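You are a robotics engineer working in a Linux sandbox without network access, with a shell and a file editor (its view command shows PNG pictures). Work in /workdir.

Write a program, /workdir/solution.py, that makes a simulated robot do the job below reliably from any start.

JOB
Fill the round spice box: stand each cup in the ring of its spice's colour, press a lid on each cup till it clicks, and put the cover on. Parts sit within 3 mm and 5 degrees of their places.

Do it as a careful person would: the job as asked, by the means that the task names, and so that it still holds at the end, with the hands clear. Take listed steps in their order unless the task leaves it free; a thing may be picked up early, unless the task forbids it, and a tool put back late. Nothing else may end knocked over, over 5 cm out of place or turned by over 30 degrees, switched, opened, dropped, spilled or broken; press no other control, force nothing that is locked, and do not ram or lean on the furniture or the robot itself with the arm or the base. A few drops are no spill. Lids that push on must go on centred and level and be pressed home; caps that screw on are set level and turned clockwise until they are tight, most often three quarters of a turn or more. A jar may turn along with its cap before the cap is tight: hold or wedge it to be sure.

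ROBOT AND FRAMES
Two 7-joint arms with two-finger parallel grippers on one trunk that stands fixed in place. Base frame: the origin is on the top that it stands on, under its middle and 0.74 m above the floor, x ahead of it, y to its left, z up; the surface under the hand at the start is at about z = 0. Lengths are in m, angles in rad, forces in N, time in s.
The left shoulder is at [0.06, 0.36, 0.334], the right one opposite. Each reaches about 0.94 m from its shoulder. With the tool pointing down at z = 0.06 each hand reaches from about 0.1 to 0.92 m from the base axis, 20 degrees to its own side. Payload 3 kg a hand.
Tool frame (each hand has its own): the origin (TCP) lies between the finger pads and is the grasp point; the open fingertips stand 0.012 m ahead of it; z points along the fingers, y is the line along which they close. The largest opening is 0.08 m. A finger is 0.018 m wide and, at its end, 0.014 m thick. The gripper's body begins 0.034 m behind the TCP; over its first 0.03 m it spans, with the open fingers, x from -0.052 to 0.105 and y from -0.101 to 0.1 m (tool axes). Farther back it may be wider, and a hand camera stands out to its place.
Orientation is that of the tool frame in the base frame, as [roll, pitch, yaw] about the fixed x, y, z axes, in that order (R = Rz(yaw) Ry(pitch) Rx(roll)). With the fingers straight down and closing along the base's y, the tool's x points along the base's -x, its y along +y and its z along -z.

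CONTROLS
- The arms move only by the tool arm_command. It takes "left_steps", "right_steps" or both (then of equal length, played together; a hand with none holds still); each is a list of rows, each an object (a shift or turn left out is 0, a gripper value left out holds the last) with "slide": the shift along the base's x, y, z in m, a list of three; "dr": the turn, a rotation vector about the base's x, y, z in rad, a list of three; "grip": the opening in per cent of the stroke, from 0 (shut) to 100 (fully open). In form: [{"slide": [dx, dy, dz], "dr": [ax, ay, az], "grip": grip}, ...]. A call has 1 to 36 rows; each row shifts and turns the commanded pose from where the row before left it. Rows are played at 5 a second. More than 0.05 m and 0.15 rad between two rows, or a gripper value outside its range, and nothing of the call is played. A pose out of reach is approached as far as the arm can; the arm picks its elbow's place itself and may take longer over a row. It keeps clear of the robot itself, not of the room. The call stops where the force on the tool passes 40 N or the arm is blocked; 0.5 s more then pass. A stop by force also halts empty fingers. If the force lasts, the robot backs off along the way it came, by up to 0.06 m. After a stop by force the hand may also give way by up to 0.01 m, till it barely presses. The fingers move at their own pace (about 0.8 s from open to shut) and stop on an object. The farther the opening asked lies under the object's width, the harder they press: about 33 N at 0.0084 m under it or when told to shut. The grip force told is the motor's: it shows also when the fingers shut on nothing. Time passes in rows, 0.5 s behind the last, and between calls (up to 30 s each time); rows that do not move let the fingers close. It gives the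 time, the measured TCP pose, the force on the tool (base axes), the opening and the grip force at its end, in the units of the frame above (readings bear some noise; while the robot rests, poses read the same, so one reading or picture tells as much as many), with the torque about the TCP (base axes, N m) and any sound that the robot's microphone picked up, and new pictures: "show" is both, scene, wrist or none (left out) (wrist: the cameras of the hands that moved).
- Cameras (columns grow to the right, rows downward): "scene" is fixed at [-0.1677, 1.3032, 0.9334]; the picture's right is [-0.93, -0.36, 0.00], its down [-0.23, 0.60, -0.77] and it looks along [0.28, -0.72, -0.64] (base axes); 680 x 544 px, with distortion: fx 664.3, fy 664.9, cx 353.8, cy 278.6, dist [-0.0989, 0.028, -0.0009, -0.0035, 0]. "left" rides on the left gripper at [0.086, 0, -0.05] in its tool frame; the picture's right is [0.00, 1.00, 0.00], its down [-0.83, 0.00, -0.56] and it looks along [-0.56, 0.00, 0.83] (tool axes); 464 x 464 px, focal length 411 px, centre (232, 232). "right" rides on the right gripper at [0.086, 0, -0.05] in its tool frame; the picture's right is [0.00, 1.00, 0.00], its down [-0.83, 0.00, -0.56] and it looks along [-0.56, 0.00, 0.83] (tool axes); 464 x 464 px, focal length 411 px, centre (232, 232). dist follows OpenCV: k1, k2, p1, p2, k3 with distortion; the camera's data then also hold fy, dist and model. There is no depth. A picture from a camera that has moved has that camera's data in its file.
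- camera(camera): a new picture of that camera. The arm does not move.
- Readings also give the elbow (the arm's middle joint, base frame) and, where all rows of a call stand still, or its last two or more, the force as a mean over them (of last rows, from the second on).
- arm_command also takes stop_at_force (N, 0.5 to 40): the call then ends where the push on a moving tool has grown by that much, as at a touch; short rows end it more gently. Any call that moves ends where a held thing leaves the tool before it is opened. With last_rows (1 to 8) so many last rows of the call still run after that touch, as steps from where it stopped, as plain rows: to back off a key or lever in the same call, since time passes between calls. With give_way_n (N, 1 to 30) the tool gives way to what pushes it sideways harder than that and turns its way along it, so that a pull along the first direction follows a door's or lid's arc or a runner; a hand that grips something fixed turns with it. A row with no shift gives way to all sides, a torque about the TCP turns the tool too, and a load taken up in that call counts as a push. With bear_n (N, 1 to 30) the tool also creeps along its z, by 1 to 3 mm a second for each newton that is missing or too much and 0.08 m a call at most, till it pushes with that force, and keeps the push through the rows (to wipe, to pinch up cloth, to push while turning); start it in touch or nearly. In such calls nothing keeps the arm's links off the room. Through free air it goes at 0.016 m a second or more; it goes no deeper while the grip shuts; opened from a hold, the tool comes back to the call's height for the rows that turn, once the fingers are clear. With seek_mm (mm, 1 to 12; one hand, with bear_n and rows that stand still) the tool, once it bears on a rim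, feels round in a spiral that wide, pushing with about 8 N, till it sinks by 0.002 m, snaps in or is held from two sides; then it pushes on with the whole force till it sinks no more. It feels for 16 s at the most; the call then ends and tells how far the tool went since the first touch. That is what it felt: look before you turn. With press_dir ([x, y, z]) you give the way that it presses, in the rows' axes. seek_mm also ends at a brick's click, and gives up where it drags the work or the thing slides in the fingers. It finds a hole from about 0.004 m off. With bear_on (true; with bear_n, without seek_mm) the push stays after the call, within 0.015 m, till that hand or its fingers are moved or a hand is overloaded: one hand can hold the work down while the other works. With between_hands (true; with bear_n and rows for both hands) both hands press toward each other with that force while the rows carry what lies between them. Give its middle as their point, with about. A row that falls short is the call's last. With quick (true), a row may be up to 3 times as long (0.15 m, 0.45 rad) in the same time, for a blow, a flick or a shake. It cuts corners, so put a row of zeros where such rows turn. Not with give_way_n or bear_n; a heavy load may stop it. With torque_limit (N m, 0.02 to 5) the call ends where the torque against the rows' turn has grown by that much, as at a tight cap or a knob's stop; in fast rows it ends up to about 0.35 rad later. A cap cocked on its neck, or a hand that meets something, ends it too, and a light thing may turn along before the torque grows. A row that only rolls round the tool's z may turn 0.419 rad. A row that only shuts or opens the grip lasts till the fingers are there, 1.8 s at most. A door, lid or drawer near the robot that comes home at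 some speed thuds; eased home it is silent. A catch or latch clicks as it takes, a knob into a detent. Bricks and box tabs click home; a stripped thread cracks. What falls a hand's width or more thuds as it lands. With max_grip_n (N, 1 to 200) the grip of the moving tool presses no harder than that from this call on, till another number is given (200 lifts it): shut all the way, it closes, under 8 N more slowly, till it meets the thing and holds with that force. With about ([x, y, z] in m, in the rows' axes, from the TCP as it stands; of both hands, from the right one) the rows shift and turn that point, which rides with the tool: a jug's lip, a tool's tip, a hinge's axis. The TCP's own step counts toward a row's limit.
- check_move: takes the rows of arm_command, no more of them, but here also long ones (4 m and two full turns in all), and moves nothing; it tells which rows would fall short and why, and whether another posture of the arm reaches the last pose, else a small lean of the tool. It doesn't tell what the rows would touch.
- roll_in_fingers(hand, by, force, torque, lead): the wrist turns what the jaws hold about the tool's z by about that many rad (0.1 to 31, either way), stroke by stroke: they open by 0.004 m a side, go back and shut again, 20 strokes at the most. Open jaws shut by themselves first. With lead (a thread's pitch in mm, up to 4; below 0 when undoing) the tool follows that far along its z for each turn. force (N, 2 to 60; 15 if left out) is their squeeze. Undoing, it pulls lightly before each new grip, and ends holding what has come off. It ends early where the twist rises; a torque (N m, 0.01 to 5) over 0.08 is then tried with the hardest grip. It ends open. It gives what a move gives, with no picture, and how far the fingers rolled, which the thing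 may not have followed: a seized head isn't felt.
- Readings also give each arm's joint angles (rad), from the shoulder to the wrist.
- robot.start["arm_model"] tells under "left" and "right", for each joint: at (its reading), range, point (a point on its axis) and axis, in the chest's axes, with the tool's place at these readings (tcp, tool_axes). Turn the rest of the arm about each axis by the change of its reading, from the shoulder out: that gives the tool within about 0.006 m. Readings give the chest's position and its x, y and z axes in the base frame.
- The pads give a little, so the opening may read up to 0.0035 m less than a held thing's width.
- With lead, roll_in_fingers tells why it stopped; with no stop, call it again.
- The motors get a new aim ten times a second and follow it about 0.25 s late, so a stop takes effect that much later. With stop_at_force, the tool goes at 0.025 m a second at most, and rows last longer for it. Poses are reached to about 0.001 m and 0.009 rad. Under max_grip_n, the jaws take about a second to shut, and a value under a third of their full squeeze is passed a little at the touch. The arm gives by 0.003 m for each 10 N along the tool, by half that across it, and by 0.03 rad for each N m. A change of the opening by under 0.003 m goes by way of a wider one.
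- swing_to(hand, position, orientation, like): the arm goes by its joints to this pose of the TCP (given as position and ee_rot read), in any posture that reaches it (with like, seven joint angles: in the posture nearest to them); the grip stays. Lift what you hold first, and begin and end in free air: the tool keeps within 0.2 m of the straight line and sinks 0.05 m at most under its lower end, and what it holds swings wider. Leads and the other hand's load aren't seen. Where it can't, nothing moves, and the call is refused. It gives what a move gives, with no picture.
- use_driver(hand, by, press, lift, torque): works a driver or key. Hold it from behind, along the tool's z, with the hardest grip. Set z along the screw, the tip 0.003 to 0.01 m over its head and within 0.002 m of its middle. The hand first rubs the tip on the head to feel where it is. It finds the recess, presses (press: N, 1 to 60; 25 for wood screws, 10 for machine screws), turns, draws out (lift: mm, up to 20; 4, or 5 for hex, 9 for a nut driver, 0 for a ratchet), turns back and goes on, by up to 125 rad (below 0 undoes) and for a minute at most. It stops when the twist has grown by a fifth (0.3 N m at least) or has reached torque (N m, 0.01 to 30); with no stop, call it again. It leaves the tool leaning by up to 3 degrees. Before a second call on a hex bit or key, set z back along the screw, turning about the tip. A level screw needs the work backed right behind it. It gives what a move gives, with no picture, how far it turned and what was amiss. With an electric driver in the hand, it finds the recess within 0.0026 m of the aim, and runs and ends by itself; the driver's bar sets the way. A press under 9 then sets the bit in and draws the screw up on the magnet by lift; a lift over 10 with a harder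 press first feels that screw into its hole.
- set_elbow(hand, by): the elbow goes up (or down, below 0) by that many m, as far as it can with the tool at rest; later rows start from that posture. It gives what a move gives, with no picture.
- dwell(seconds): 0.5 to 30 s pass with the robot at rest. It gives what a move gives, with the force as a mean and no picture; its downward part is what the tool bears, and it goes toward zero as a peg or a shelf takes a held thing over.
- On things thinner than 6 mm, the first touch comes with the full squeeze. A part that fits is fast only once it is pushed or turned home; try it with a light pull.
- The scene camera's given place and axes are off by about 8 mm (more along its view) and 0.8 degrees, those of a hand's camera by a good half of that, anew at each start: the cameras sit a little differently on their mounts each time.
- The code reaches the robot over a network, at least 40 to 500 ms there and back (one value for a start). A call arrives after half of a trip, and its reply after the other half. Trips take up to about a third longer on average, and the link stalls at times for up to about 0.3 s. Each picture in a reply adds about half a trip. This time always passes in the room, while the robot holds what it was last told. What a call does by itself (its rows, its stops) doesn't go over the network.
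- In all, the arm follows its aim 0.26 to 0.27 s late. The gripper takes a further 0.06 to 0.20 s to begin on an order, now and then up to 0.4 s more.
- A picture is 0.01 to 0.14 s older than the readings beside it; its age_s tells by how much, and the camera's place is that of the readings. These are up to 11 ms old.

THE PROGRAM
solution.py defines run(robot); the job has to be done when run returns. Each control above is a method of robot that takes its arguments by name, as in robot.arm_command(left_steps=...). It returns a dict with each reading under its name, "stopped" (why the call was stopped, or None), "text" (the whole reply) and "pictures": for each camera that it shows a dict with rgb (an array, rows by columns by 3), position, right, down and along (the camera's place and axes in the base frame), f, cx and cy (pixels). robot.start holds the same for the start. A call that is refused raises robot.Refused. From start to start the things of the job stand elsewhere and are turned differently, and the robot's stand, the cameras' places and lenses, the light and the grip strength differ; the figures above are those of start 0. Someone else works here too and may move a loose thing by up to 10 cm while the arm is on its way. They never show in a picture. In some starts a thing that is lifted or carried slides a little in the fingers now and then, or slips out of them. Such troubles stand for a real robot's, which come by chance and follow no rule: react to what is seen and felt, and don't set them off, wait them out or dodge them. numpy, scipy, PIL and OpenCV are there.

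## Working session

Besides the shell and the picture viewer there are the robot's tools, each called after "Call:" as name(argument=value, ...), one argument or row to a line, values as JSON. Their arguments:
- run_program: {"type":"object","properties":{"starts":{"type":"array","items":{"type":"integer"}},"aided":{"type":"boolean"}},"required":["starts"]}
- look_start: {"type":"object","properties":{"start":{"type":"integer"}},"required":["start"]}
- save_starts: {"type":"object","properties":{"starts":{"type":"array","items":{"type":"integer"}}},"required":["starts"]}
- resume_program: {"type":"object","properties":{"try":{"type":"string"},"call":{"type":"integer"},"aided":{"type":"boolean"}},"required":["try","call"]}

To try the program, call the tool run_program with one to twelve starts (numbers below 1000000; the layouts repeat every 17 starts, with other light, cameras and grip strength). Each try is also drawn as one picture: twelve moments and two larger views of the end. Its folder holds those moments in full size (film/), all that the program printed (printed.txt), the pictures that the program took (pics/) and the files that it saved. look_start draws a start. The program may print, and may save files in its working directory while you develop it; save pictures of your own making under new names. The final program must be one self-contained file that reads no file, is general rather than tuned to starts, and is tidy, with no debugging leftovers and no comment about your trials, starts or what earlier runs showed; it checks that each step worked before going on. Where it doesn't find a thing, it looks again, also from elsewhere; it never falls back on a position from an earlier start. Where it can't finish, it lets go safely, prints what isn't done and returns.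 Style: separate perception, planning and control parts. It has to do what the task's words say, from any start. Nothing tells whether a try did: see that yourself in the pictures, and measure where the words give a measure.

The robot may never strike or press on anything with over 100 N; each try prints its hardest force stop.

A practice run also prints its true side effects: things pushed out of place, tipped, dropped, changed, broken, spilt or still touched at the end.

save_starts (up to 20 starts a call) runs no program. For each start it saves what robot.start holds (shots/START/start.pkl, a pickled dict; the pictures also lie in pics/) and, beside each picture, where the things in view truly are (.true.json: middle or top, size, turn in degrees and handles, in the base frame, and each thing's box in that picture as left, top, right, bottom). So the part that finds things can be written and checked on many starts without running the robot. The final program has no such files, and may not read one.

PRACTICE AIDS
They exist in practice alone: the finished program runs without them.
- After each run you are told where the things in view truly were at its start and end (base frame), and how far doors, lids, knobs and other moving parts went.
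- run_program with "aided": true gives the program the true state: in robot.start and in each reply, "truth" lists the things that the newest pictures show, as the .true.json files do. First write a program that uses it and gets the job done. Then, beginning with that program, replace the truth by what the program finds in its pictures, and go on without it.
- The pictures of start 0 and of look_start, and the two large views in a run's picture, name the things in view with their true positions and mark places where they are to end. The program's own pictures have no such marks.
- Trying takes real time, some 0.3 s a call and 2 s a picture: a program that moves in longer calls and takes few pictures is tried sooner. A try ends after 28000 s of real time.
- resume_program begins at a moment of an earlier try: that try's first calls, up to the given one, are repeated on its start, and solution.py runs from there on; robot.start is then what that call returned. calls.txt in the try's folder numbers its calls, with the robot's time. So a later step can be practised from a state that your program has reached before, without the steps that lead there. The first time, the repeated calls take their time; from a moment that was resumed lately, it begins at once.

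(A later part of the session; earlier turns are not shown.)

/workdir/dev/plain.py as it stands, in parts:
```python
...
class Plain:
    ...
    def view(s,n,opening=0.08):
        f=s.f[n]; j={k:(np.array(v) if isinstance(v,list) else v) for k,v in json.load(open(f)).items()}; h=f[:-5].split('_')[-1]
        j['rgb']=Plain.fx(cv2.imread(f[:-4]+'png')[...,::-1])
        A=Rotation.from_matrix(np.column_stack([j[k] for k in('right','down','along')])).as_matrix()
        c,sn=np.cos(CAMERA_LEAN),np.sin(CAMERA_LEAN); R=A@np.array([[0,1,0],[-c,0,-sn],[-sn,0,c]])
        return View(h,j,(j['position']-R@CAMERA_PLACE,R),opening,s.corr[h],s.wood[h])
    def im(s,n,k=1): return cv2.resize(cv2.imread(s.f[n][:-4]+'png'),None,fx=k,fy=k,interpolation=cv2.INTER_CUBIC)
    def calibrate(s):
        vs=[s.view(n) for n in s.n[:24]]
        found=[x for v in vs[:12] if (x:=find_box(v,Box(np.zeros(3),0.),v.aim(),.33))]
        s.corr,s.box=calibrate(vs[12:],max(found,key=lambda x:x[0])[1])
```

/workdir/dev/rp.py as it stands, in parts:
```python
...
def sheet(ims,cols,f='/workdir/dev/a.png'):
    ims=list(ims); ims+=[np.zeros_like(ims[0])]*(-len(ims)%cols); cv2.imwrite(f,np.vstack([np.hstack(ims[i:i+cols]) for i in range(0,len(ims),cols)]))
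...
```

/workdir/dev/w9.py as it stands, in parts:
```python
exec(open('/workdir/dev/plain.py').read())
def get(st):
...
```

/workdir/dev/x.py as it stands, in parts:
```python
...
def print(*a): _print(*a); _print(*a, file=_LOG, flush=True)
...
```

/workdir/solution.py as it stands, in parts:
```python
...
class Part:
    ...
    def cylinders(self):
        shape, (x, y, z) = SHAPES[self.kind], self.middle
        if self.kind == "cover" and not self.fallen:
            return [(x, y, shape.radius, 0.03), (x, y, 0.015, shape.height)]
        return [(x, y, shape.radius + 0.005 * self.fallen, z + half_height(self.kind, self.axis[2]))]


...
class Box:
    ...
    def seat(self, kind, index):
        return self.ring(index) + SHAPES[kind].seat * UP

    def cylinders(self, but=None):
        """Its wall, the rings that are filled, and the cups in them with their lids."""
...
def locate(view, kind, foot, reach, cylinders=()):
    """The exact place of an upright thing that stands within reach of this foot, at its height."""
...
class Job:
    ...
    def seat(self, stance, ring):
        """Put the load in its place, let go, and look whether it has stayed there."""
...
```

Call:
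run_program(
  starts=[160,161,162,163,164,165,166,167,168,169,170,171],
)

```text
start 160: the program ran to its end; ended at 1240 s after 734 calls; force stops 0; side effects: none; picture: runs/047_start160/film.png
truly, at the start (base frame, m): round spice box middle [0.323, 0.347, 0.018], turned -91.0 degrees; salt cup middle [0.523, -0.014, 0.02], turned -27.0 degrees; turmeric cup middle [0.18, -0.071, 0.02], turned 13.0 degrees; cardamom cup middle [0.423, -0.101, 0.02], turned 159.0 degrees; pepper cup middle [0.387, 0.141, 0.02], turned 111.0 degrees; coriander cup middle [0.448, 0.049, 0.02], turned 173.0 degrees; cinnamon cup middle [0.478, 0.262, 0.02], turned -9.0 degrees; box cover middle [0.4, 0.598, 0.028], turned 90.0 degrees; cup lid middle [0.101, 0.058, 0.006], turned -105.0 degrees; cup lid middle [0.265, 0.148, 0.006], turned 160.0 degrees; cup lid middle [0.148, 0.475, 0.006], turned -132.0 degrees; cup lid middle [0.134, 0.619, 0.006], turned -113.0 degrees; cup lid middle [0.472, 0.753, 0.006], turned 168.0 degrees; cup lid middle [0.175, 0.721, 0.006], turned 68.0 degrees; cup lid middle [0.36, 0.759, 0.006], turned 120.0 degrees; leaflet middle [0.654, 0.355, 0.133], turned -92.0 degrees
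truly, at the end (base frame, m): round spice box middle [0.324, 0.349, 0.018], turned -91.0 degrees; salt cup middle [0.324, 0.35, 0.024], turned 37.0 degrees; turmeric cup middle [0.269, 0.383, 0.024], turned -77.0 degrees; chilli cup middle [0.268, 0.319, 0.024], turned -32.0 degrees; cardamom cup middle [0.322, 0.286, 0.024], turned 39.0 degrees; pepper cup middle [0.379, 0.316, 0.024], turned 141.0 degrees; coriander cup middle [0.38, 0.38, 0.024], turned 156.0 degrees; cinnamon cup middle [0.325, 0.412, 0.024], turned 71.0 degrees; box cover middle [0.323, 0.35, 0.054], turned 37.0 degrees; cup lid middle [0.38, 0.38, 0.043], turned 171.0 degrees; cup lid middle [0.324, 0.35, 0.043], turned 149.0 degrees; cup lid middle [0.325, 0.412, 0.043], turned 70.0 degrees; cup lid middle [0.269, 0.383, 0.043], turned 135.0 degrees; cup lid middle [0.322, 0.286, 0.043], turned 159.0 degrees; cup lid middle [0.379, 0.316, 0.043], turned -23.0 degrees; cup lid middle [0.268, 0.319, 0.043], turned 8.0 degrees
Done.

start 161: the program ran to its end; ended at 1061 s after 604 calls; force stops 0; side effects: none; picture: runs/047_start161/film.png
truly, at the start (base frame, m): round spice box middle [0.335, -0.06, 0.018], turned -90.0 degrees; salt cup middle [0.249, -0.285, 0.02], turned 42.0 degrees; turmeric cup middle [0.197, -0.419, 0.02], turned -65.0 degrees; chilli cup middle [0.49, -0.182, 0.02], turned 9.0 degrees; cardamom cup middle [0.335, -0.303, 0.02], turned 102.0 degrees; pepper cup middle [0.466, -0.38, 0.02], turned 99.0 degrees; cinnamon cup middle [0.476, -0.257, 0.02], turned 180.0 degrees; box cover middle [0.409, 0.194, 0.028], turned 86.0 degrees; cup lid middle [0.315, -0.433, 0.006], turned -49.0 degrees; cup lid middle [0.168, 0.133,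 0.006], turned 113.0 degrees; cup lid middle [0.129, -0.085, 0.006], turned -69.0 degrees; cup lid middle [0.249, 0.388, 0.006], turned 11.0 degrees; cup lid middle [0.245, 0.293, 0.006], turned 100.0 degrees; cup lid middle [0.171, 0.27, 0.006], turned 11.0 degrees; leaflet middle [0.665, -0.074, 0.133], turned -89.0 degrees; narrow sleeve middle [0.41, -0.58, 0.036], turned 90.0 degrees
truly, at the end (base frame, m): round spice box middle [0.335, -0.06, 0.018], turned -90.0 degrees; salt cup middle [0.336, -0.06, 0.024], turned 79.0 degrees; chilli cup middle [0.28, -0.091, 0.024], turned 53.0 degrees; cardamom cup middle [0.335, -0.123, 0.024], turned 101.0 degrees; pepper cup middle [0.391, -0.093, 0.024], turned 129.0 degrees; coriander cup middle [0.39, -0.029, 0.024], turned 32.0 degrees; box cover middle [0.335, -0.061, 0.054], turned -123.0 degrees; cup lid middle [0.336, -0.06, 0.043], turned -1.0 degrees; cup lid middle [0.28, -0.091, 0.043], turned -47.0 degrees; cup lid middle [0.279, -0.029, 0.043], turned 56.0 degrees; cup lid middle [0.335, -0.123, 0.043], turned 146.0 degrees
Done.

start 162: the program ran to its end; ended at 1188 s after 666 calls; force stops 0; side effects: none; picture: runs/047_start162/film.png
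truly, at the start (base frame, m): round spice box middle [0.323, 0.35, 0.018], turned -83.0 degrees; salt cup middle [0.211, -0.013, 0.02], turned -165.0 degrees; turmeric cup middle [0.377, 0.034, 0.02], turned 149.0 degrees; chilli cup middle [0.371, 0.173, 0.02], turned 176.0 degrees; cardamom cup middle [0.274, 0.069, 0.02], turned 73.0 degrees; pepper cup middle [0.044, 0.176, 0.02], turned 148.0 degrees; coriander cup middle [0.484, 0.439, 0.02], turned 175.0 degrees; cinnamon cup middle [0.492, 0.14, 0.02], turned -70.0 degrees; box cover middle [0.419, 0.597, 0.028], turned 91.0 degrees; cup lid middle [0.475, -0.006, 0.006], turned -78.0 degrees; cup lid middle [0.247, 0.186, 0.006], turned -6.0 degrees; cup lid middle [0.257, 0.571, 0.006], turned 13.0 degrees; cup lid middle [0.132, 0.208, 0.006], turned -81.0 degrees; cup lid middle [0.2, 0.764, 0.006], turned 105.0 degrees; leaflet middle [0.663, 0.3, 0.133], turned -89.0 degrees; narrow sleeve middle [0.41, -0.18, 0.036], turned 90.0 degrees
truly, at the end (base frame, m): round spice box middle [0.323, 0.35, 0.018], turned -83.0 degrees; salt cup middle [0.323, 0.351, 0.024], turned 125.0 degrees; turmeric cup middle [0.265, 0.375, 0.024], turned 96.0 degrees; chilli cup middle [0.271, 0.312, 0.024], turned 166.0 degrees; cardamom cup middle [0.33, 0.287, 0.024], turned 108.0 degrees; pepper cup middle [0.38, 0.325, 0.024], turned 177.0 degrees; coriander cup middle [0.375, 0.388, 0.024], turned 60.0 degrees; cinnamon cup middle [0.316, 0.413, 0.024], turned -4.0 degrees; box cover middle [0.323, 0.35, 0.054], turned 38.0 degrees; cup lid middle [0.323, 0.351, 0.043], turned -27.0 degrees; cup lid middle [0.375, 0.388, 0.043], turned 0.0 degrees; cup lid middle [0.265, 0.375, 0.043], turned 29.0 degrees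; cup lid middle [0.316, 0.413, 0.043], turned -112.0 degrees; cup lid middle [0.33, 0.287, 0.043], turned -10.0 degrees; cup lid middle [0.271, 0.312, 0.043], turned -28.0 degrees; cup lid middle [0.38, 0.325, 0.043], turned -2.0 degrees
Done.

start 163: the program ran to its end; ended at 981 s after 612 calls; force stops 0; side effects: none; picture: runs/047_start163/film.png
truly, at the start (base frame, m): round spice box middle [0.335, 0.04, 0.018], turned -90.0 degrees; salt cup middle [0.093, -0.143, 0.02], turned -38.0 degrees; turmeric cup middle [0.495, -0.067, 0.02], turned -49.0 degrees; chilli cup middle [0.4, -0.184, 0.02], turned -127.0 degrees; cardamom cup middle [0.391, -0.341, 0.02], turned 12.0 degrees; pepper cup middle [0.183, -0.121, 0.02], turned -81.0 degrees; coriander cup middle [0.208, -0.207, 0.02], turned 116.0 degrees; cinnamon cup middle [0.171, -0.018, 0.02], turned 106.0 degrees; box cover middle [0.406, 0.312, 0.028], turned 88.0 degrees; cup lid middle [0.497, 0.053, 0.006], turned 130.0 degrees; cup lid middle [0.545, -0.225, 0.006], turned 179.0 degrees; cup lid middle [0.095, 0.236, 0.006], turned 47.0 degrees; cup lid middle [0.149, 0.1, 0.006], turned -113.0 degrees; cup lid middle [0.21, 0.381, 0.006], turned -9.0 degrees; cup lid middle [0.163, 0.475, 0.006], turned -76.0 degrees; cup lid middle [0.187, 0.204, 0.006], turned 15.0 degrees
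truly, at the end (base frame, m): round spice box middle [0.335, 0.04, 0.018], turned -90.0 degrees; salt cup middle [0.335, 0.04, 0.024], turned 6.0 degrees; turmeric cup middle [0.279, 0.073, 0.024], turned 5.0 degrees; chilli cup middle [0.279, 0.009, 0.024], turned -143.0 degrees; cardamom cup middle [0.334, -0.024, 0.024], turned 44.0 degrees; pepper cup middle [0.389, 0.008, 0.024], turned -13.0 degrees; coriander cup middle [0.39, 0.071, 0.024], turned 160.0 degrees; cinnamon cup middle [0.336, 0.105, 0.024], turned 38.0 degrees; box cover middle [0.336, 0.041, 0.054], turned 81.0 degrees; cup lid middle [0.279, 0.073, 0.043], turned 101.0 degrees; cup lid middle [0.39, 0.071, 0.043], turned 179.0 degrees; cup lid middle [0.336, 0.105, 0.043], turned 99.0 degrees; cup lid middle [0.334, -0.024, 0.043], turned -149.0 degrees; cup lid middle [0.335, 0.04, 0.043], turned 178.0 degrees; cup lid middle [0.389, 0.008, 0.043], turned 111.0 degrees; cup lid middle [0.279, 0.009, 0.043], turned -8.0 degrees
turmeric cup: it isn't where it was seen
Done.

start 164: the program ran to its end; ended at 1064 s after 591 calls; force stops 0; side effects: none; picture: runs/047_start164/film.png
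truly, at the start (base frame, m): round spice box middle [0.336, 0.128, 0.018], turned -90.0 degrees; salt cup middle [0.294, -0.112, 0.02], turned -175.0 degrees; turmeric cup middle [0.179, -0.243, 0.02], turned -169.0 degrees; chilli cup middle [0.246, -0.046, 0.02], turned -89.0 degrees; cardamom cup middle [0.421, -0.031, 0.02], turned -86.0 degrees; pepper cup middle [0.307, -0.207, 0.02], turned -14.0 degrees; coriander cup middle [0.405, -0.105, 0.02], turned 87.0 degrees; cinnamon cup middle [0.553, -0.173, 0.02], turned 146.0 degrees; box cover middle [0.398, 0.371, 0.028], turned 94.0 degrees; cup lid middle [0.171, -0.106, 0.006], turned -92.0 degrees; cup lid middle [0.466, -0.208, 0.006], turned -95.0 degrees; cup lid middle [0.138, 0.217, 0.006], turned -69.0 degrees; cup lid middle [0.18, 0.13, 0.006], turned -21.0 degrees; cup lid middle [0.199, 0.408, 0.006], turned 110.0 degrees; cup lid middle [0.192, 0.299, 0.006], turned 159.0 degrees; cup lid middle [0.246, 0.57, 0.006], turned -76.0 degrees
truly, at the end (base frame, m): round spice box middle [0.336, 0.128, 0.018], turned -90.0 degrees; salt cup middle [0.337, 0.127, 0.024], turned -168.0 degrees; turmeric cup middle [0.281, 0.161, 0.024], turned 53.0 degrees; chilli cup middle [0.281, 0.097, 0.024], turned -105.0 degrees; cardamom cup middle [0.336, 0.064, 0.024], turned -47.0 degrees; pepper cup middle [0.391, 0.096, 0.024], turned 61.0 degrees; coriander cup middle [0.392, 0.159, 0.024], turned 154.0 degrees; cinnamon cup middle [0.337, 0.192, 0.024], turned -159.0 degrees; box cover middle [0.336, 0.127, 0.054], turned 86.0 degrees; cup lid middle [0.337, 0.192, 0.043], turned -37.0 degrees; cup lid middle [0.281, 0.161, 0.043], turned -68.0 degrees; cup lid middle [0.281, 0.097, 0.043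], turned 19.0 degrees; cup lid middle [0.337, 0.127, 0.043], turned -13.0 degrees; cup lid middle [0.336, 0.064, 0.043], turned 111.0 degrees; cup lid middle [0.391, 0.096, 0.043], turned 31.0 degrees; cup lid middle [0.392, 0.159, 0.043], turned -107.0 degrees
Done.

start 165: the program ran to its end; ended at 972 s after 602 calls; force stops 0; side effects: none; picture: runs/047_start165/film.png
truly, at the start (base frame, m): round spice box middle [0.342, 0.153, 0.018], turned -91.0 degrees; salt cup middle [0.403, -0.282, 0.02], turned 130.0 degrees; turmeric cup middle [0.12, -0.088, 0.02], turned -134.0 degrees; chilli cup middle [0.138, 0.033, 0.02], turned 104.0 degrees; cardamom cup middle [0.123, -0.173, 0.02], turned 47.0 degrees; pepper cup middle [0.353, -0.16, 0.02], turned -108.0 degrees; coriander cup middle [0.303, -0.019, 0.02], turned 141.0 degrees; cinnamon cup middle [0.392, -0.059, 0.02], turned -94.0 degrees; box cover middle [0.402, 0.425, 0.028], turned 91.0 degrees; cup lid middle [0.477, -0.15, 0.006], turned -62.0 degrees; cup lid middle [0.265, -0.213, 0.006], turned 23.0 degrees; cup lid middle [0.056, 0.17, 0.006], turned 21.0 degrees; cup lid middle [0.14, 0.135, 0.006], turned -161.0 degrees; cup lid middle [0.205, 0.544, 0.006], turned -15.0 degrees; cup lid middle [0.355, 0.605, 0.006], turned 64.0 degrees; leaflet middle [0.628, 0.034, 0.133], turned -90.0 degrees
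truly, at the end (base frame, m): round spice box middle [0.342, 0.153, 0.018], turned -91.0 degrees; salt cup middle [0.342, 0.152, 0.024], turned 143.0 degrees; turmeric cup middle [0.289, 0.185, 0.024], turned -98.0 degrees; chilli cup middle [0.286, 0.122, 0.024], turned 96.0 degrees; cardamom cup middle [0.34, 0.089, 0.024], turned -59.0 degrees; pepper cup middle [0.395, 0.119, 0.024], turned -65.0 degrees; coriander cup middle [0.398, 0.183, 0.024], turned 153.0 degrees; cinnamon cup middle [0.344, 0.217, 0.024], turned -46.0 degrees; box cover middle [0.341, 0.153, 0.054], turned 82.0 degrees; cup lid middle [0.289, 0.185, 0.043], turned 41.0 degrees; cup lid middle [0.342, 0.152, 0.043], turned -23.0 degrees; cup lid middle [0.398, 0.183, 0.043], turned -72.0 degrees; cup lid middle [0.395, 0.119, 0.043], turned 138.0 degrees; cup lid middle [0.286, 0.122, 0.043], turned 156.0 degrees; cup lid middle [0.34, 0.089, 0.043], turned -109.0 degrees; cup lid middle [0.344, 0.217, 0.043], turned -54.0 degrees
Done.

start 166: the program ran to its end; ended at 1055 s after 629 calls; force stops 0; side effects: none; picture: runs/047_start166/film.png
truly, at the start (base frame, m): round spice box middle [0.329, 0.454, 0.018], turned -91.0 degrees; salt cup middle [0.514, 0.031, 0.02], turned 152.0 degrees; turmeric cup middle [0.397, 0.252, 0.02], turned 90.0 degrees; chilli cup middle [0.531, 0.29, 0.02], turned 112.0 degrees; cardamom cup middle [0.283, 0.206, 0.02], turned -99.0 degrees; pepper cup middle [0.314, 0.283, 0.02], turned -68.0 degrees; coriander cup middle [0.529, 0.182, 0.02], turned 68.0 degrees; cinnamon cup middle [0.431, 0.034, 0.02], turned -125.0 degrees; box cover middle [0.4, 0.698, 0.028], turned 90.0 degrees; cup lid middle [0.148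, 0.16, 0.006], turned -1.0 degrees; cup lid middle [0.378, 0.164, 0.006], turned -154.0 degrees; cup lid middle [0.291, 0.867, 0.006], turned -30.0 degrees; cup lid middle [0.2, 0.661, 0.006], turned 162.0 degrees; cup lid middle [0.093, 0.529, 0.006], turned 81.0 degrees; cup lid middle [0.174, 0.745, 0.006], turned -54.0 degrees; cup lid middle [0.029, 0.724, 0.006], turned -69.0 degrees
truly, at the end (base frame, m): round spice box middle [0.329, 0.454, 0.018], turned -91.0 degrees; salt cup middle [0.328, 0.453, 0.024], turned 173.0 degrees; turmeric cup middle [0.275, 0.487, 0.024], turned 119.0 degrees; chilli cup middle [0.273, 0.423, 0.024], turned -47.0 degrees; cardamom cup middle [0.329, 0.39, 0.024], turned -144.0 degrees; pepper cup middle [0.384, 0.421, 0.024], turned -99.0 degrees; coriander cup middle [0.384, 0.485, 0.024], turned 149.0 degrees; cinnamon cup middle [0.33, 0.516, 0.024], turned -58.0 degrees; box cover middle [0.328, 0.454, 0.054], turned 38.0 degrees; cup lid middle [0.384, 0.485, 0.043], turned 95.0 degrees; cup lid middle [0.328, 0.453, 0.043], turned -103.0 degrees; cup lid middle [0.329, 0.39, 0.043], turned -152.0 degrees; cup lid middle [0.275, 0.487, 0.043], turned 130.0 degrees; cup lid middle [0.33, 0.516, 0.043], turned -3.0 degrees; cup lid middle [0.273, 0.423, 0.043], turned -115.0 degrees; cup lid middle [0.384, 0.421, 0.043], turned -154.0 degrees
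cardamom cup: it isn't where it was seen
Done.

start 167: the program ran to its end; ended at 1139 s after 608 calls; force stops 0; side effects: none; picture: runs/047_start167/film.png
truly, at the start (base frame, m): round spice box middle [0.359, 0.253, 0.018], turned -96.0 degrees; salt cup middle [0.175, -0.122, 0.02], turned -115.0 degrees; turmeric cup middle [0.18, -0.206, 0.02], turned 5.0 degrees; chilli cup middle [0.164, 0.086, 0.02], turned 25.0 degrees; cardamom cup middle [0.534, -0.046, 0.02], turned 93.0 degrees; pepper cup middle [0.098, 0.172, 0.02], turned -79.0 degrees; coriander cup middle [0.278, -0.143, 0.02], turned -48.0 degrees; cinnamon cup middle [0.507, 0.033, 0.02], turned -70.0 degrees; box cover middle [0.422, 0.509, 0.028], turned 86.0 degrees; cup lid middle [0.383, 0.031, 0.006], turned -11.0 degrees; cup lid middle [0.407, -0.11, 0.006], turned 169.0 degrees; cup lid middle [0.244, 0.467, 0.006], turned 119.0 degrees; cup lid middle [0.166, 0.272, 0.006], turned -2.0 degrees; cup lid middle [0.402, 0.677, 0.006], turned 134.0 degrees; leaflet middle [0.66, 0.301, 0.133], turned -92.0 degrees; narrow sleeve middle [0.41, -0.28, 0.036], turned 90.0 degrees
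truly, at the end (base frame, m): round spice box middle [0.359, 0.253, 0.018], turned -96.0 degrees; salt cup middle [0.36, 0.254, 0.024], turned 179.0 degrees; turmeric cup middle [0.308, 0.291, 0.024], turned 28.0 degrees; chilli cup middle [0.301, 0.228, 0.024], turned 26.0 degrees; cardamom cup middle [0.351, 0.189, 0.024], turned 90.0 degrees; pepper cup middle [0.409, 0.216, 0.024], turned -64.0 degrees; coriander cup middle [0.418, 0.279, 0.024], turned -70.0 degrees; cinnamon cup middle [0.366, 0.316, 0.024], turned -54.0 degrees; box cover middle [0.359, 0.253, 0.054], turned -4.0 degrees; cup lid middle [0.36, 0.254, 0.043], turned 5.0 degrees; cup lid middle [0.418, 0.279, 0.043], turned -115.0 degrees; cup lid middle [0.366, 0.316, 0.043], turned 30.0 degrees; cup lid middle [0.308, 0.291, 0.043], turned 67.0 degrees; cup lid middle [0.351, 0.189, 0.043], turned -104.0 degrees; cup lid middle [0.409, 0.216, 0.043], turned -148.0 degrees; cup lid middle [0.301, 0.228, 0.043], turned 7.0 degrees
truly, parts that move: brown mailer right front ear turns from 90 (shut) to 0 (open) degrees: -0 at the start, -0 to -0 on the way, -0 at the end
Done.

start 168: the program ran to its end; ended at 1098 s after 533 calls; force stops 0; side effects: none; picture: runs/047_start168/film.png
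truly, at the start (base frame, m): round spice box middle [0.327, -0.049, 0.018], turned -89.0 degrees; salt cup middle [0.397, -0.276, 0.02], turned -148.0 degrees; turmeric cup middle [0.302, -0.261, 0.02], turned 97.0 degrees; chilli cup middle [0.162, -0.138, 0.02], turned -9.0 degrees; cardamom cup middle [0.255, -0.372, 0.02], turned 8.0 degrees; pepper cup middle [0.488, -0.489, 0.02], turned 125.0 degrees; coriander cup middle [0.108, -0.05, 0.02], turned -149.0 degrees; cinnamon cup middle [0.531, -0.327, 0.02], turned 71.0 degrees; box cover middle [0.404, 0.224, 0.028], turned 88.0 degrees; cup lid middle [0.41, -0.364, 0.006], turned -42.0 degrees; cup lid middle [0.381, -0.464, 0.006], turned 76.0 degrees; cup lid middle [0.042, 0.237, 0.006], turned -146.0 degrees; cup lid middle [0.186, -0.22, 0.006], turned -19.0 degrees; cup lid middle [0.162, 0.25, 0.006], turned 65.0 degrees; cup lid middle [0.154, 0.144, 0.006], turned -46.0 degrees; cup lid middle [0.243, 0.299, 0.006], turned 72.0 degrees
truly, at the end (base frame, m): round spice box middle [0.327, -0.049, 0.018], turned -89.0 degrees; salt cup middle [0.328, -0.05, 0.024], turned -133.0 degrees; turmeric cup middle [0.271, -0.017, 0.024], turned 151.0 degrees; chilli cup middle [0.273, -0.081, 0.024], turned -39.0 degrees; cardamom cup middle [0.329, -0.113, 0.024], turned -126.0 degrees; pepper cup middle [0.383, -0.079, 0.024], turned -177.0 degrees; coriander cup middle [0.381, -0.016, 0.024], turned -74.0 degrees; cinnamon cup middle [0.327, 0.015, 0.024], turned 139.0 degrees; box cover middle [0.328, -0.05, 0.054], turned 46.0 degrees; cup lid middle [0.328, -0.05, 0.043], turned -4.0 degrees; cup lid middle [0.381, -0.016, 0.043], turned 70.0 degrees; cup lid middle [0.329, -0.113, 0.043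], turned -161.0 degrees; cup lid middle [0.383, -0.079, 0.043], turned 38.0 degrees; cup lid middle [0.271, -0.017, 0.043], turned 141.0 degrees; cup lid middle [0.273, -0.081, 0.043], turned -84.0 degrees; cup lid middle [0.327, 0.015, 0.043], turned 43.0 degrees
Done.

start 169: the program ran to its end; ended at 1127 s after 577 calls; force stops 0; side effects: none; picture: runs/047_start169/film.png
truly, at the start (base frame, m): round spice box middle [0.323, 0.035, 0.018], turned -85.0 degrees; salt cup middle [0.5, -0.204, 0.02], turned 89.0 degrees; turmeric cup middle [0.426, -0.249, 0.02], turned -76.0 degrees; chilli cup middle [0.163, -0.147, 0.02], turned 93.0 degrees; cardamom cup middle [0.265, -0.304, 0.02], turned -153.0 degrees; pepper cup middle [0.337, -0.189, 0.02], turned 110.0 degrees; coriander cup middle [0.559, -0.346, 0.02], turned -149.0 degrees; cinnamon cup middle [0.513, 0.026, 0.02], turned -143.0 degrees; box cover middle [0.372, 0.302, 0.028], turned 97.0 degrees; cup lid middle [0.424, -0.164, 0.006], turned 122.0 degrees; cup lid middle [0.443, -0.361, 0.006], turned -40.0 degrees; cup lid middle [0.107, 0.077, 0.006], turned 170.0 degrees; cup lid middle [0.093, 0.155, 0.006], turned 113.0 degrees; cup lid middle [0.199, 0.45, 0.006], turned -44.0 degrees; cup lid middle [0.197, 0.284, 0.006], turned 91.0 degrees; cup lid middle [0.298, 0.489, 0.006], turned -11.0 degrees
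truly, at the end (base frame, m): round spice box middle [0.323, 0.034, 0.018], turned -85.0 degrees; salt cup middle [0.324, 0.034, 0.024], turned 126.0 degrees; turmeric cup middle [0.267, 0.061, 0.024], turned -33.0 degrees; chilli cup middle [0.271, -0.001, 0.024], turned 96.0 degrees; cardamom cup middle [0.328, -0.029, 0.024], turned -103.0 degrees; pepper cup middle [0.38, 0.008, 0.024], turned 108.0 degrees; coriander cup middle [0.374, 0.071, 0.024], turned -122.0 degrees; cinnamon cup middle [0.317, 0.097, 0.024], turned -33.0 degrees; box cover middle [0.322, 0.034, 0.054], turned 80.0 degrees; cup lid middle [0.324, 0.034, 0.043], turned 121.0 degrees; cup lid middle [0.374, 0.071, 0.043], turned 71.0 degrees; cup lid middle [0.38, 0.008, 0.043], turned 109.0 degrees; cup lid middle [0.328, -0.029, 0.043], turned 140.0 degrees; cup lid middle [0.271, -0.001, 0.043], turned 85.0 degrees; cup lid middle [0.267, 0.061, 0.043], turned 171.0 degrees; cup lid middle [0.317, 0.097, 0.043], turned -73.0 degrees
lid: it isn't where it was seen
Done.

start 170: the program ran to its end; ended at 1220 s after 738 calls; force stops 0; side effects: none; picture: runs/047_start170/film.png
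truly, at the start (base frame, m): round spice box middle [0.335, 0.34, 0.018], turned -90.0 degrees; salt cup middle [0.402, -0.059, 0.02], turned -122.0 degrees; turmeric cup middle [0.238, 0.15, 0.02], turned -154.0 degrees; chilli cup middle [0.33, 0.177, 0.02], turned -74.0 degrees; pepper cup middle [0.231, -0.073, 0.02], turned -6.0 degrees; coriander cup middle [0.319, -0.027, 0.02], turned 123.0 degrees; cinnamon cup middle [0.432, 0.102, 0.02], turned 0.0 degrees; box cover middle [0.4, 0.626, 0.028], turned 95.0 degrees; cup lid middle [0.3, 0.07, 0.006], turned 165.0 degrees; cup lid middle [0.507, 0.371, 0.006], turned -169.0 degrees; cup lid middle [0.229, 0.524, 0.006], turned 75.0 degrees; cup lid middle [0.097, 0.703, 0.006], turned 14.0 degrees; cup lid middle [0.153, 0.452, 0.006], turned 169.0 degrees; cup lid middle [0.213, 0.687, 0.006], turned -34.0 degrees; leaflet middle [0.656, 0.356, 0.133], turned -91.0 degrees; narrow sleeve middle [0.41, -0.18, 0.036], turned 90.0 degrees
truly, at the end (base frame, m): round spice box middle [0.335, 0.34, 0.018], turned -90.0 degrees; salt cup middle [0.335, 0.34, 0.024], turned -164.0 degrees; turmeric cup middle [0.28, 0.371, 0.024], turned -150.0 degrees; chilli cup middle [0.281, 0.308, 0.024], turned -111.0 degrees; cardamom cup middle [0.335, 0.277, 0.024], turned -17.0 degrees; pepper cup middle [0.39, 0.309, 0.024], turned -81.0 degrees; coriander cup middle [0.389, 0.372, 0.024], turned -55.0 degrees; cinnamon cup middle [0.334, 0.403, 0.024], turned -67.0 degrees; box cover middle [0.335, 0.339, 0.054], turned 22.0 degrees; cup lid middle [0.335, 0.277, 0.043], turned 155.0 degrees; cup lid middle [0.335, 0.34, 0.043], turned -140.0 degrees; cup lid middle [0.389, 0.372, 0.043], turned -38.0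 degrees; cup lid middle [0.334, 0.403, 0.043], turned 1.0 degrees; cup lid middle [0.281, 0.308, 0.043], turned -66.0 degrees; cup lid middle [0.39, 0.309, 0.043], turned 33.0 degrees; cup lid middle [0.28, 0.371, 0.043], turned -139.0 degrees
turmeric cup: it isn't where it was seen
turmeric cup: it has left the fingers
cover: it has left the fingers
Done.

start 171: the program ran to its end; ended at 1148 s after 644 calls; force stops 0; side effects: none; picture: runs/047_start171/film.png
truly, at the start (base frame, m): round spice box middle [0.334, 0.009, 0.018], turned -92.0 degrees; salt cup middle [0.285, -0.212, 0.02], turned -39.0 degrees; turmeric cup middle [0.235, -0.377, 0.02], turned 62.0 degrees; chilli cup middle [0.121, -0.244, 0.02], turned 61.0 degrees; cardamom cup middle [0.495, -0.046, 0.02], turned -175.0 degrees; pepper cup middle [0.126, -0.065, 0.02], turned -103.0 degrees; coriander cup middle [0.513, 0.087, 0.02], turned -146.0 degrees; cinnamon cup middle [0.515, -0.17, 0.02], turned -116.0 degrees; box cover middle [0.426, 0.269, 0.028], turned 89.0 degrees; cup lid middle [0.206, -0.213, 0.006], turned -169.0 degrees; cup lid middle [0.453, -0.273, 0.006], turned 86.0 degrees; cup lid middle [0.234, 0.365, 0.006], turned -11.0 degrees; cup lid middle [0.121, 0.077, 0.006], turned 10.0 degrees; cup lid middle [0.247, 0.269, 0.006], turned 180.0 degrees; cup lid middle [0.326, 0.458, 0.006], turned -128.0 degrees; cup lid middle [0.037, 0.156, 0.006], turned -89.0 degrees
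truly, at the end (base frame, m): round spice box middle [0.334, 0.01, 0.018], turned -92.0 degrees; salt cup middle [0.334, 0.011, 0.024], turned -14.0 degrees; turmeric cup middle [0.28, 0.043, 0.024], turned 61.0 degrees; chilli cup middle [0.277, -0.02, 0.024], turned 36.0 degrees; cardamom cup middle [0.331, -0.053, 0.024], turned 110.0 degrees; pepper cup middle [0.388, -0.023, 0.024], turned -69.0 degrees; coriander cup middle [0.39, 0.042, 0.024], turned -115.0 degrees; cinnamon cup middle [0.337, 0.074, 0.024], turned -11.0 degrees; box cover middle [0.333, 0.011, 0.054], turned 87.0 degrees; cup lid middle [0.337, 0.074, 0.043], turned 141.0 degrees; cup lid middle [0.334, 0.011, 0.043], turned 126.0 degrees; cup lid middle [0.39, 0.042, 0.043], turned -115.0 degrees; cup lid middle [0.331, -0.053, 0.043], turned -144.0 degrees; cup lid middle [0.277, -0.02, 0.043], turned 177.0 degrees; cup lid middle [0.28, 0.043, 0.043], turned 162.0 degrees; cup lid middle [0.388, -0.023, 0.043], turned 5.0 degrees
cinnamon cup: it didn't go home
cardamom cup: it isn't where it was seen
Done.
```

```bash
cd /workdir; cat > dev/w22.py <<'E'
exec(open('/workdir/dev/plain.py').read())
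P=Plain('047_start161'); P.calibrate(); A=frozenset(range(7)); box=replace(P.box,filled=A,lidded=A)
ns=P.n[-4:]
for i in range(7):
    F=[locate(P.view(n),'lid',box.seat('lid',i),0.004,box.cylinders(but=i)) for n in ns]; f=max(F,key=lambda f:f.score)
    print(box.spices[i],round(float(f.score),2),((f.foot-box.seat('lid',i))*1e3).round(1))
sheet([P.im(n) for n in [P.n[12]]+ns[:3]],4)
E
python3 dev/w22.py; cmp solution.py runs/047_start161/solution.py && echo same
```

```text
salt 0.65 [-0.2 -0.6  0. ]
cinnamon 0.66 [ 0.3 -0.3  0. ]
turmeric 0.66 [-1.5 -1.   0. ]
chilli 0.67 [-0.5  0.   0. ]
cardamom 0.78 [-1.  -0.6  0. ]
pepper 0.72 [ 0.3 -1.6  0. ]
coriander 0.7 [-0.5 -1.5  0. ]
same
```

View /workdir/dev/a.png

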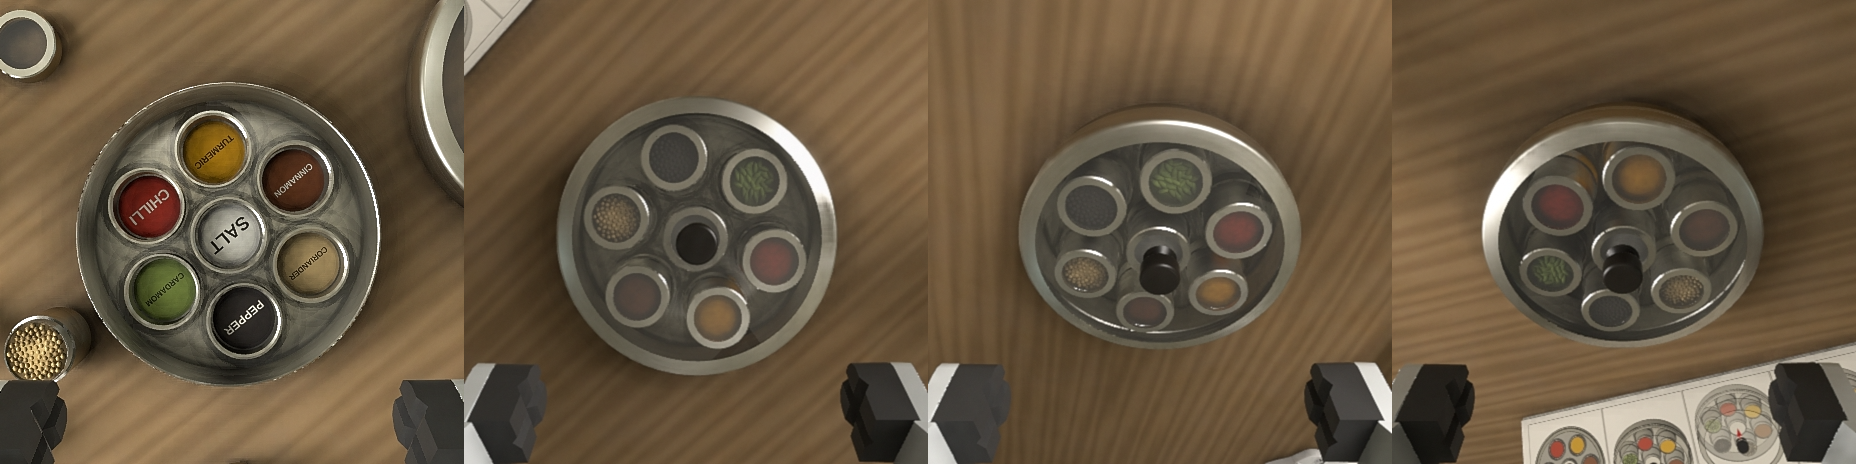

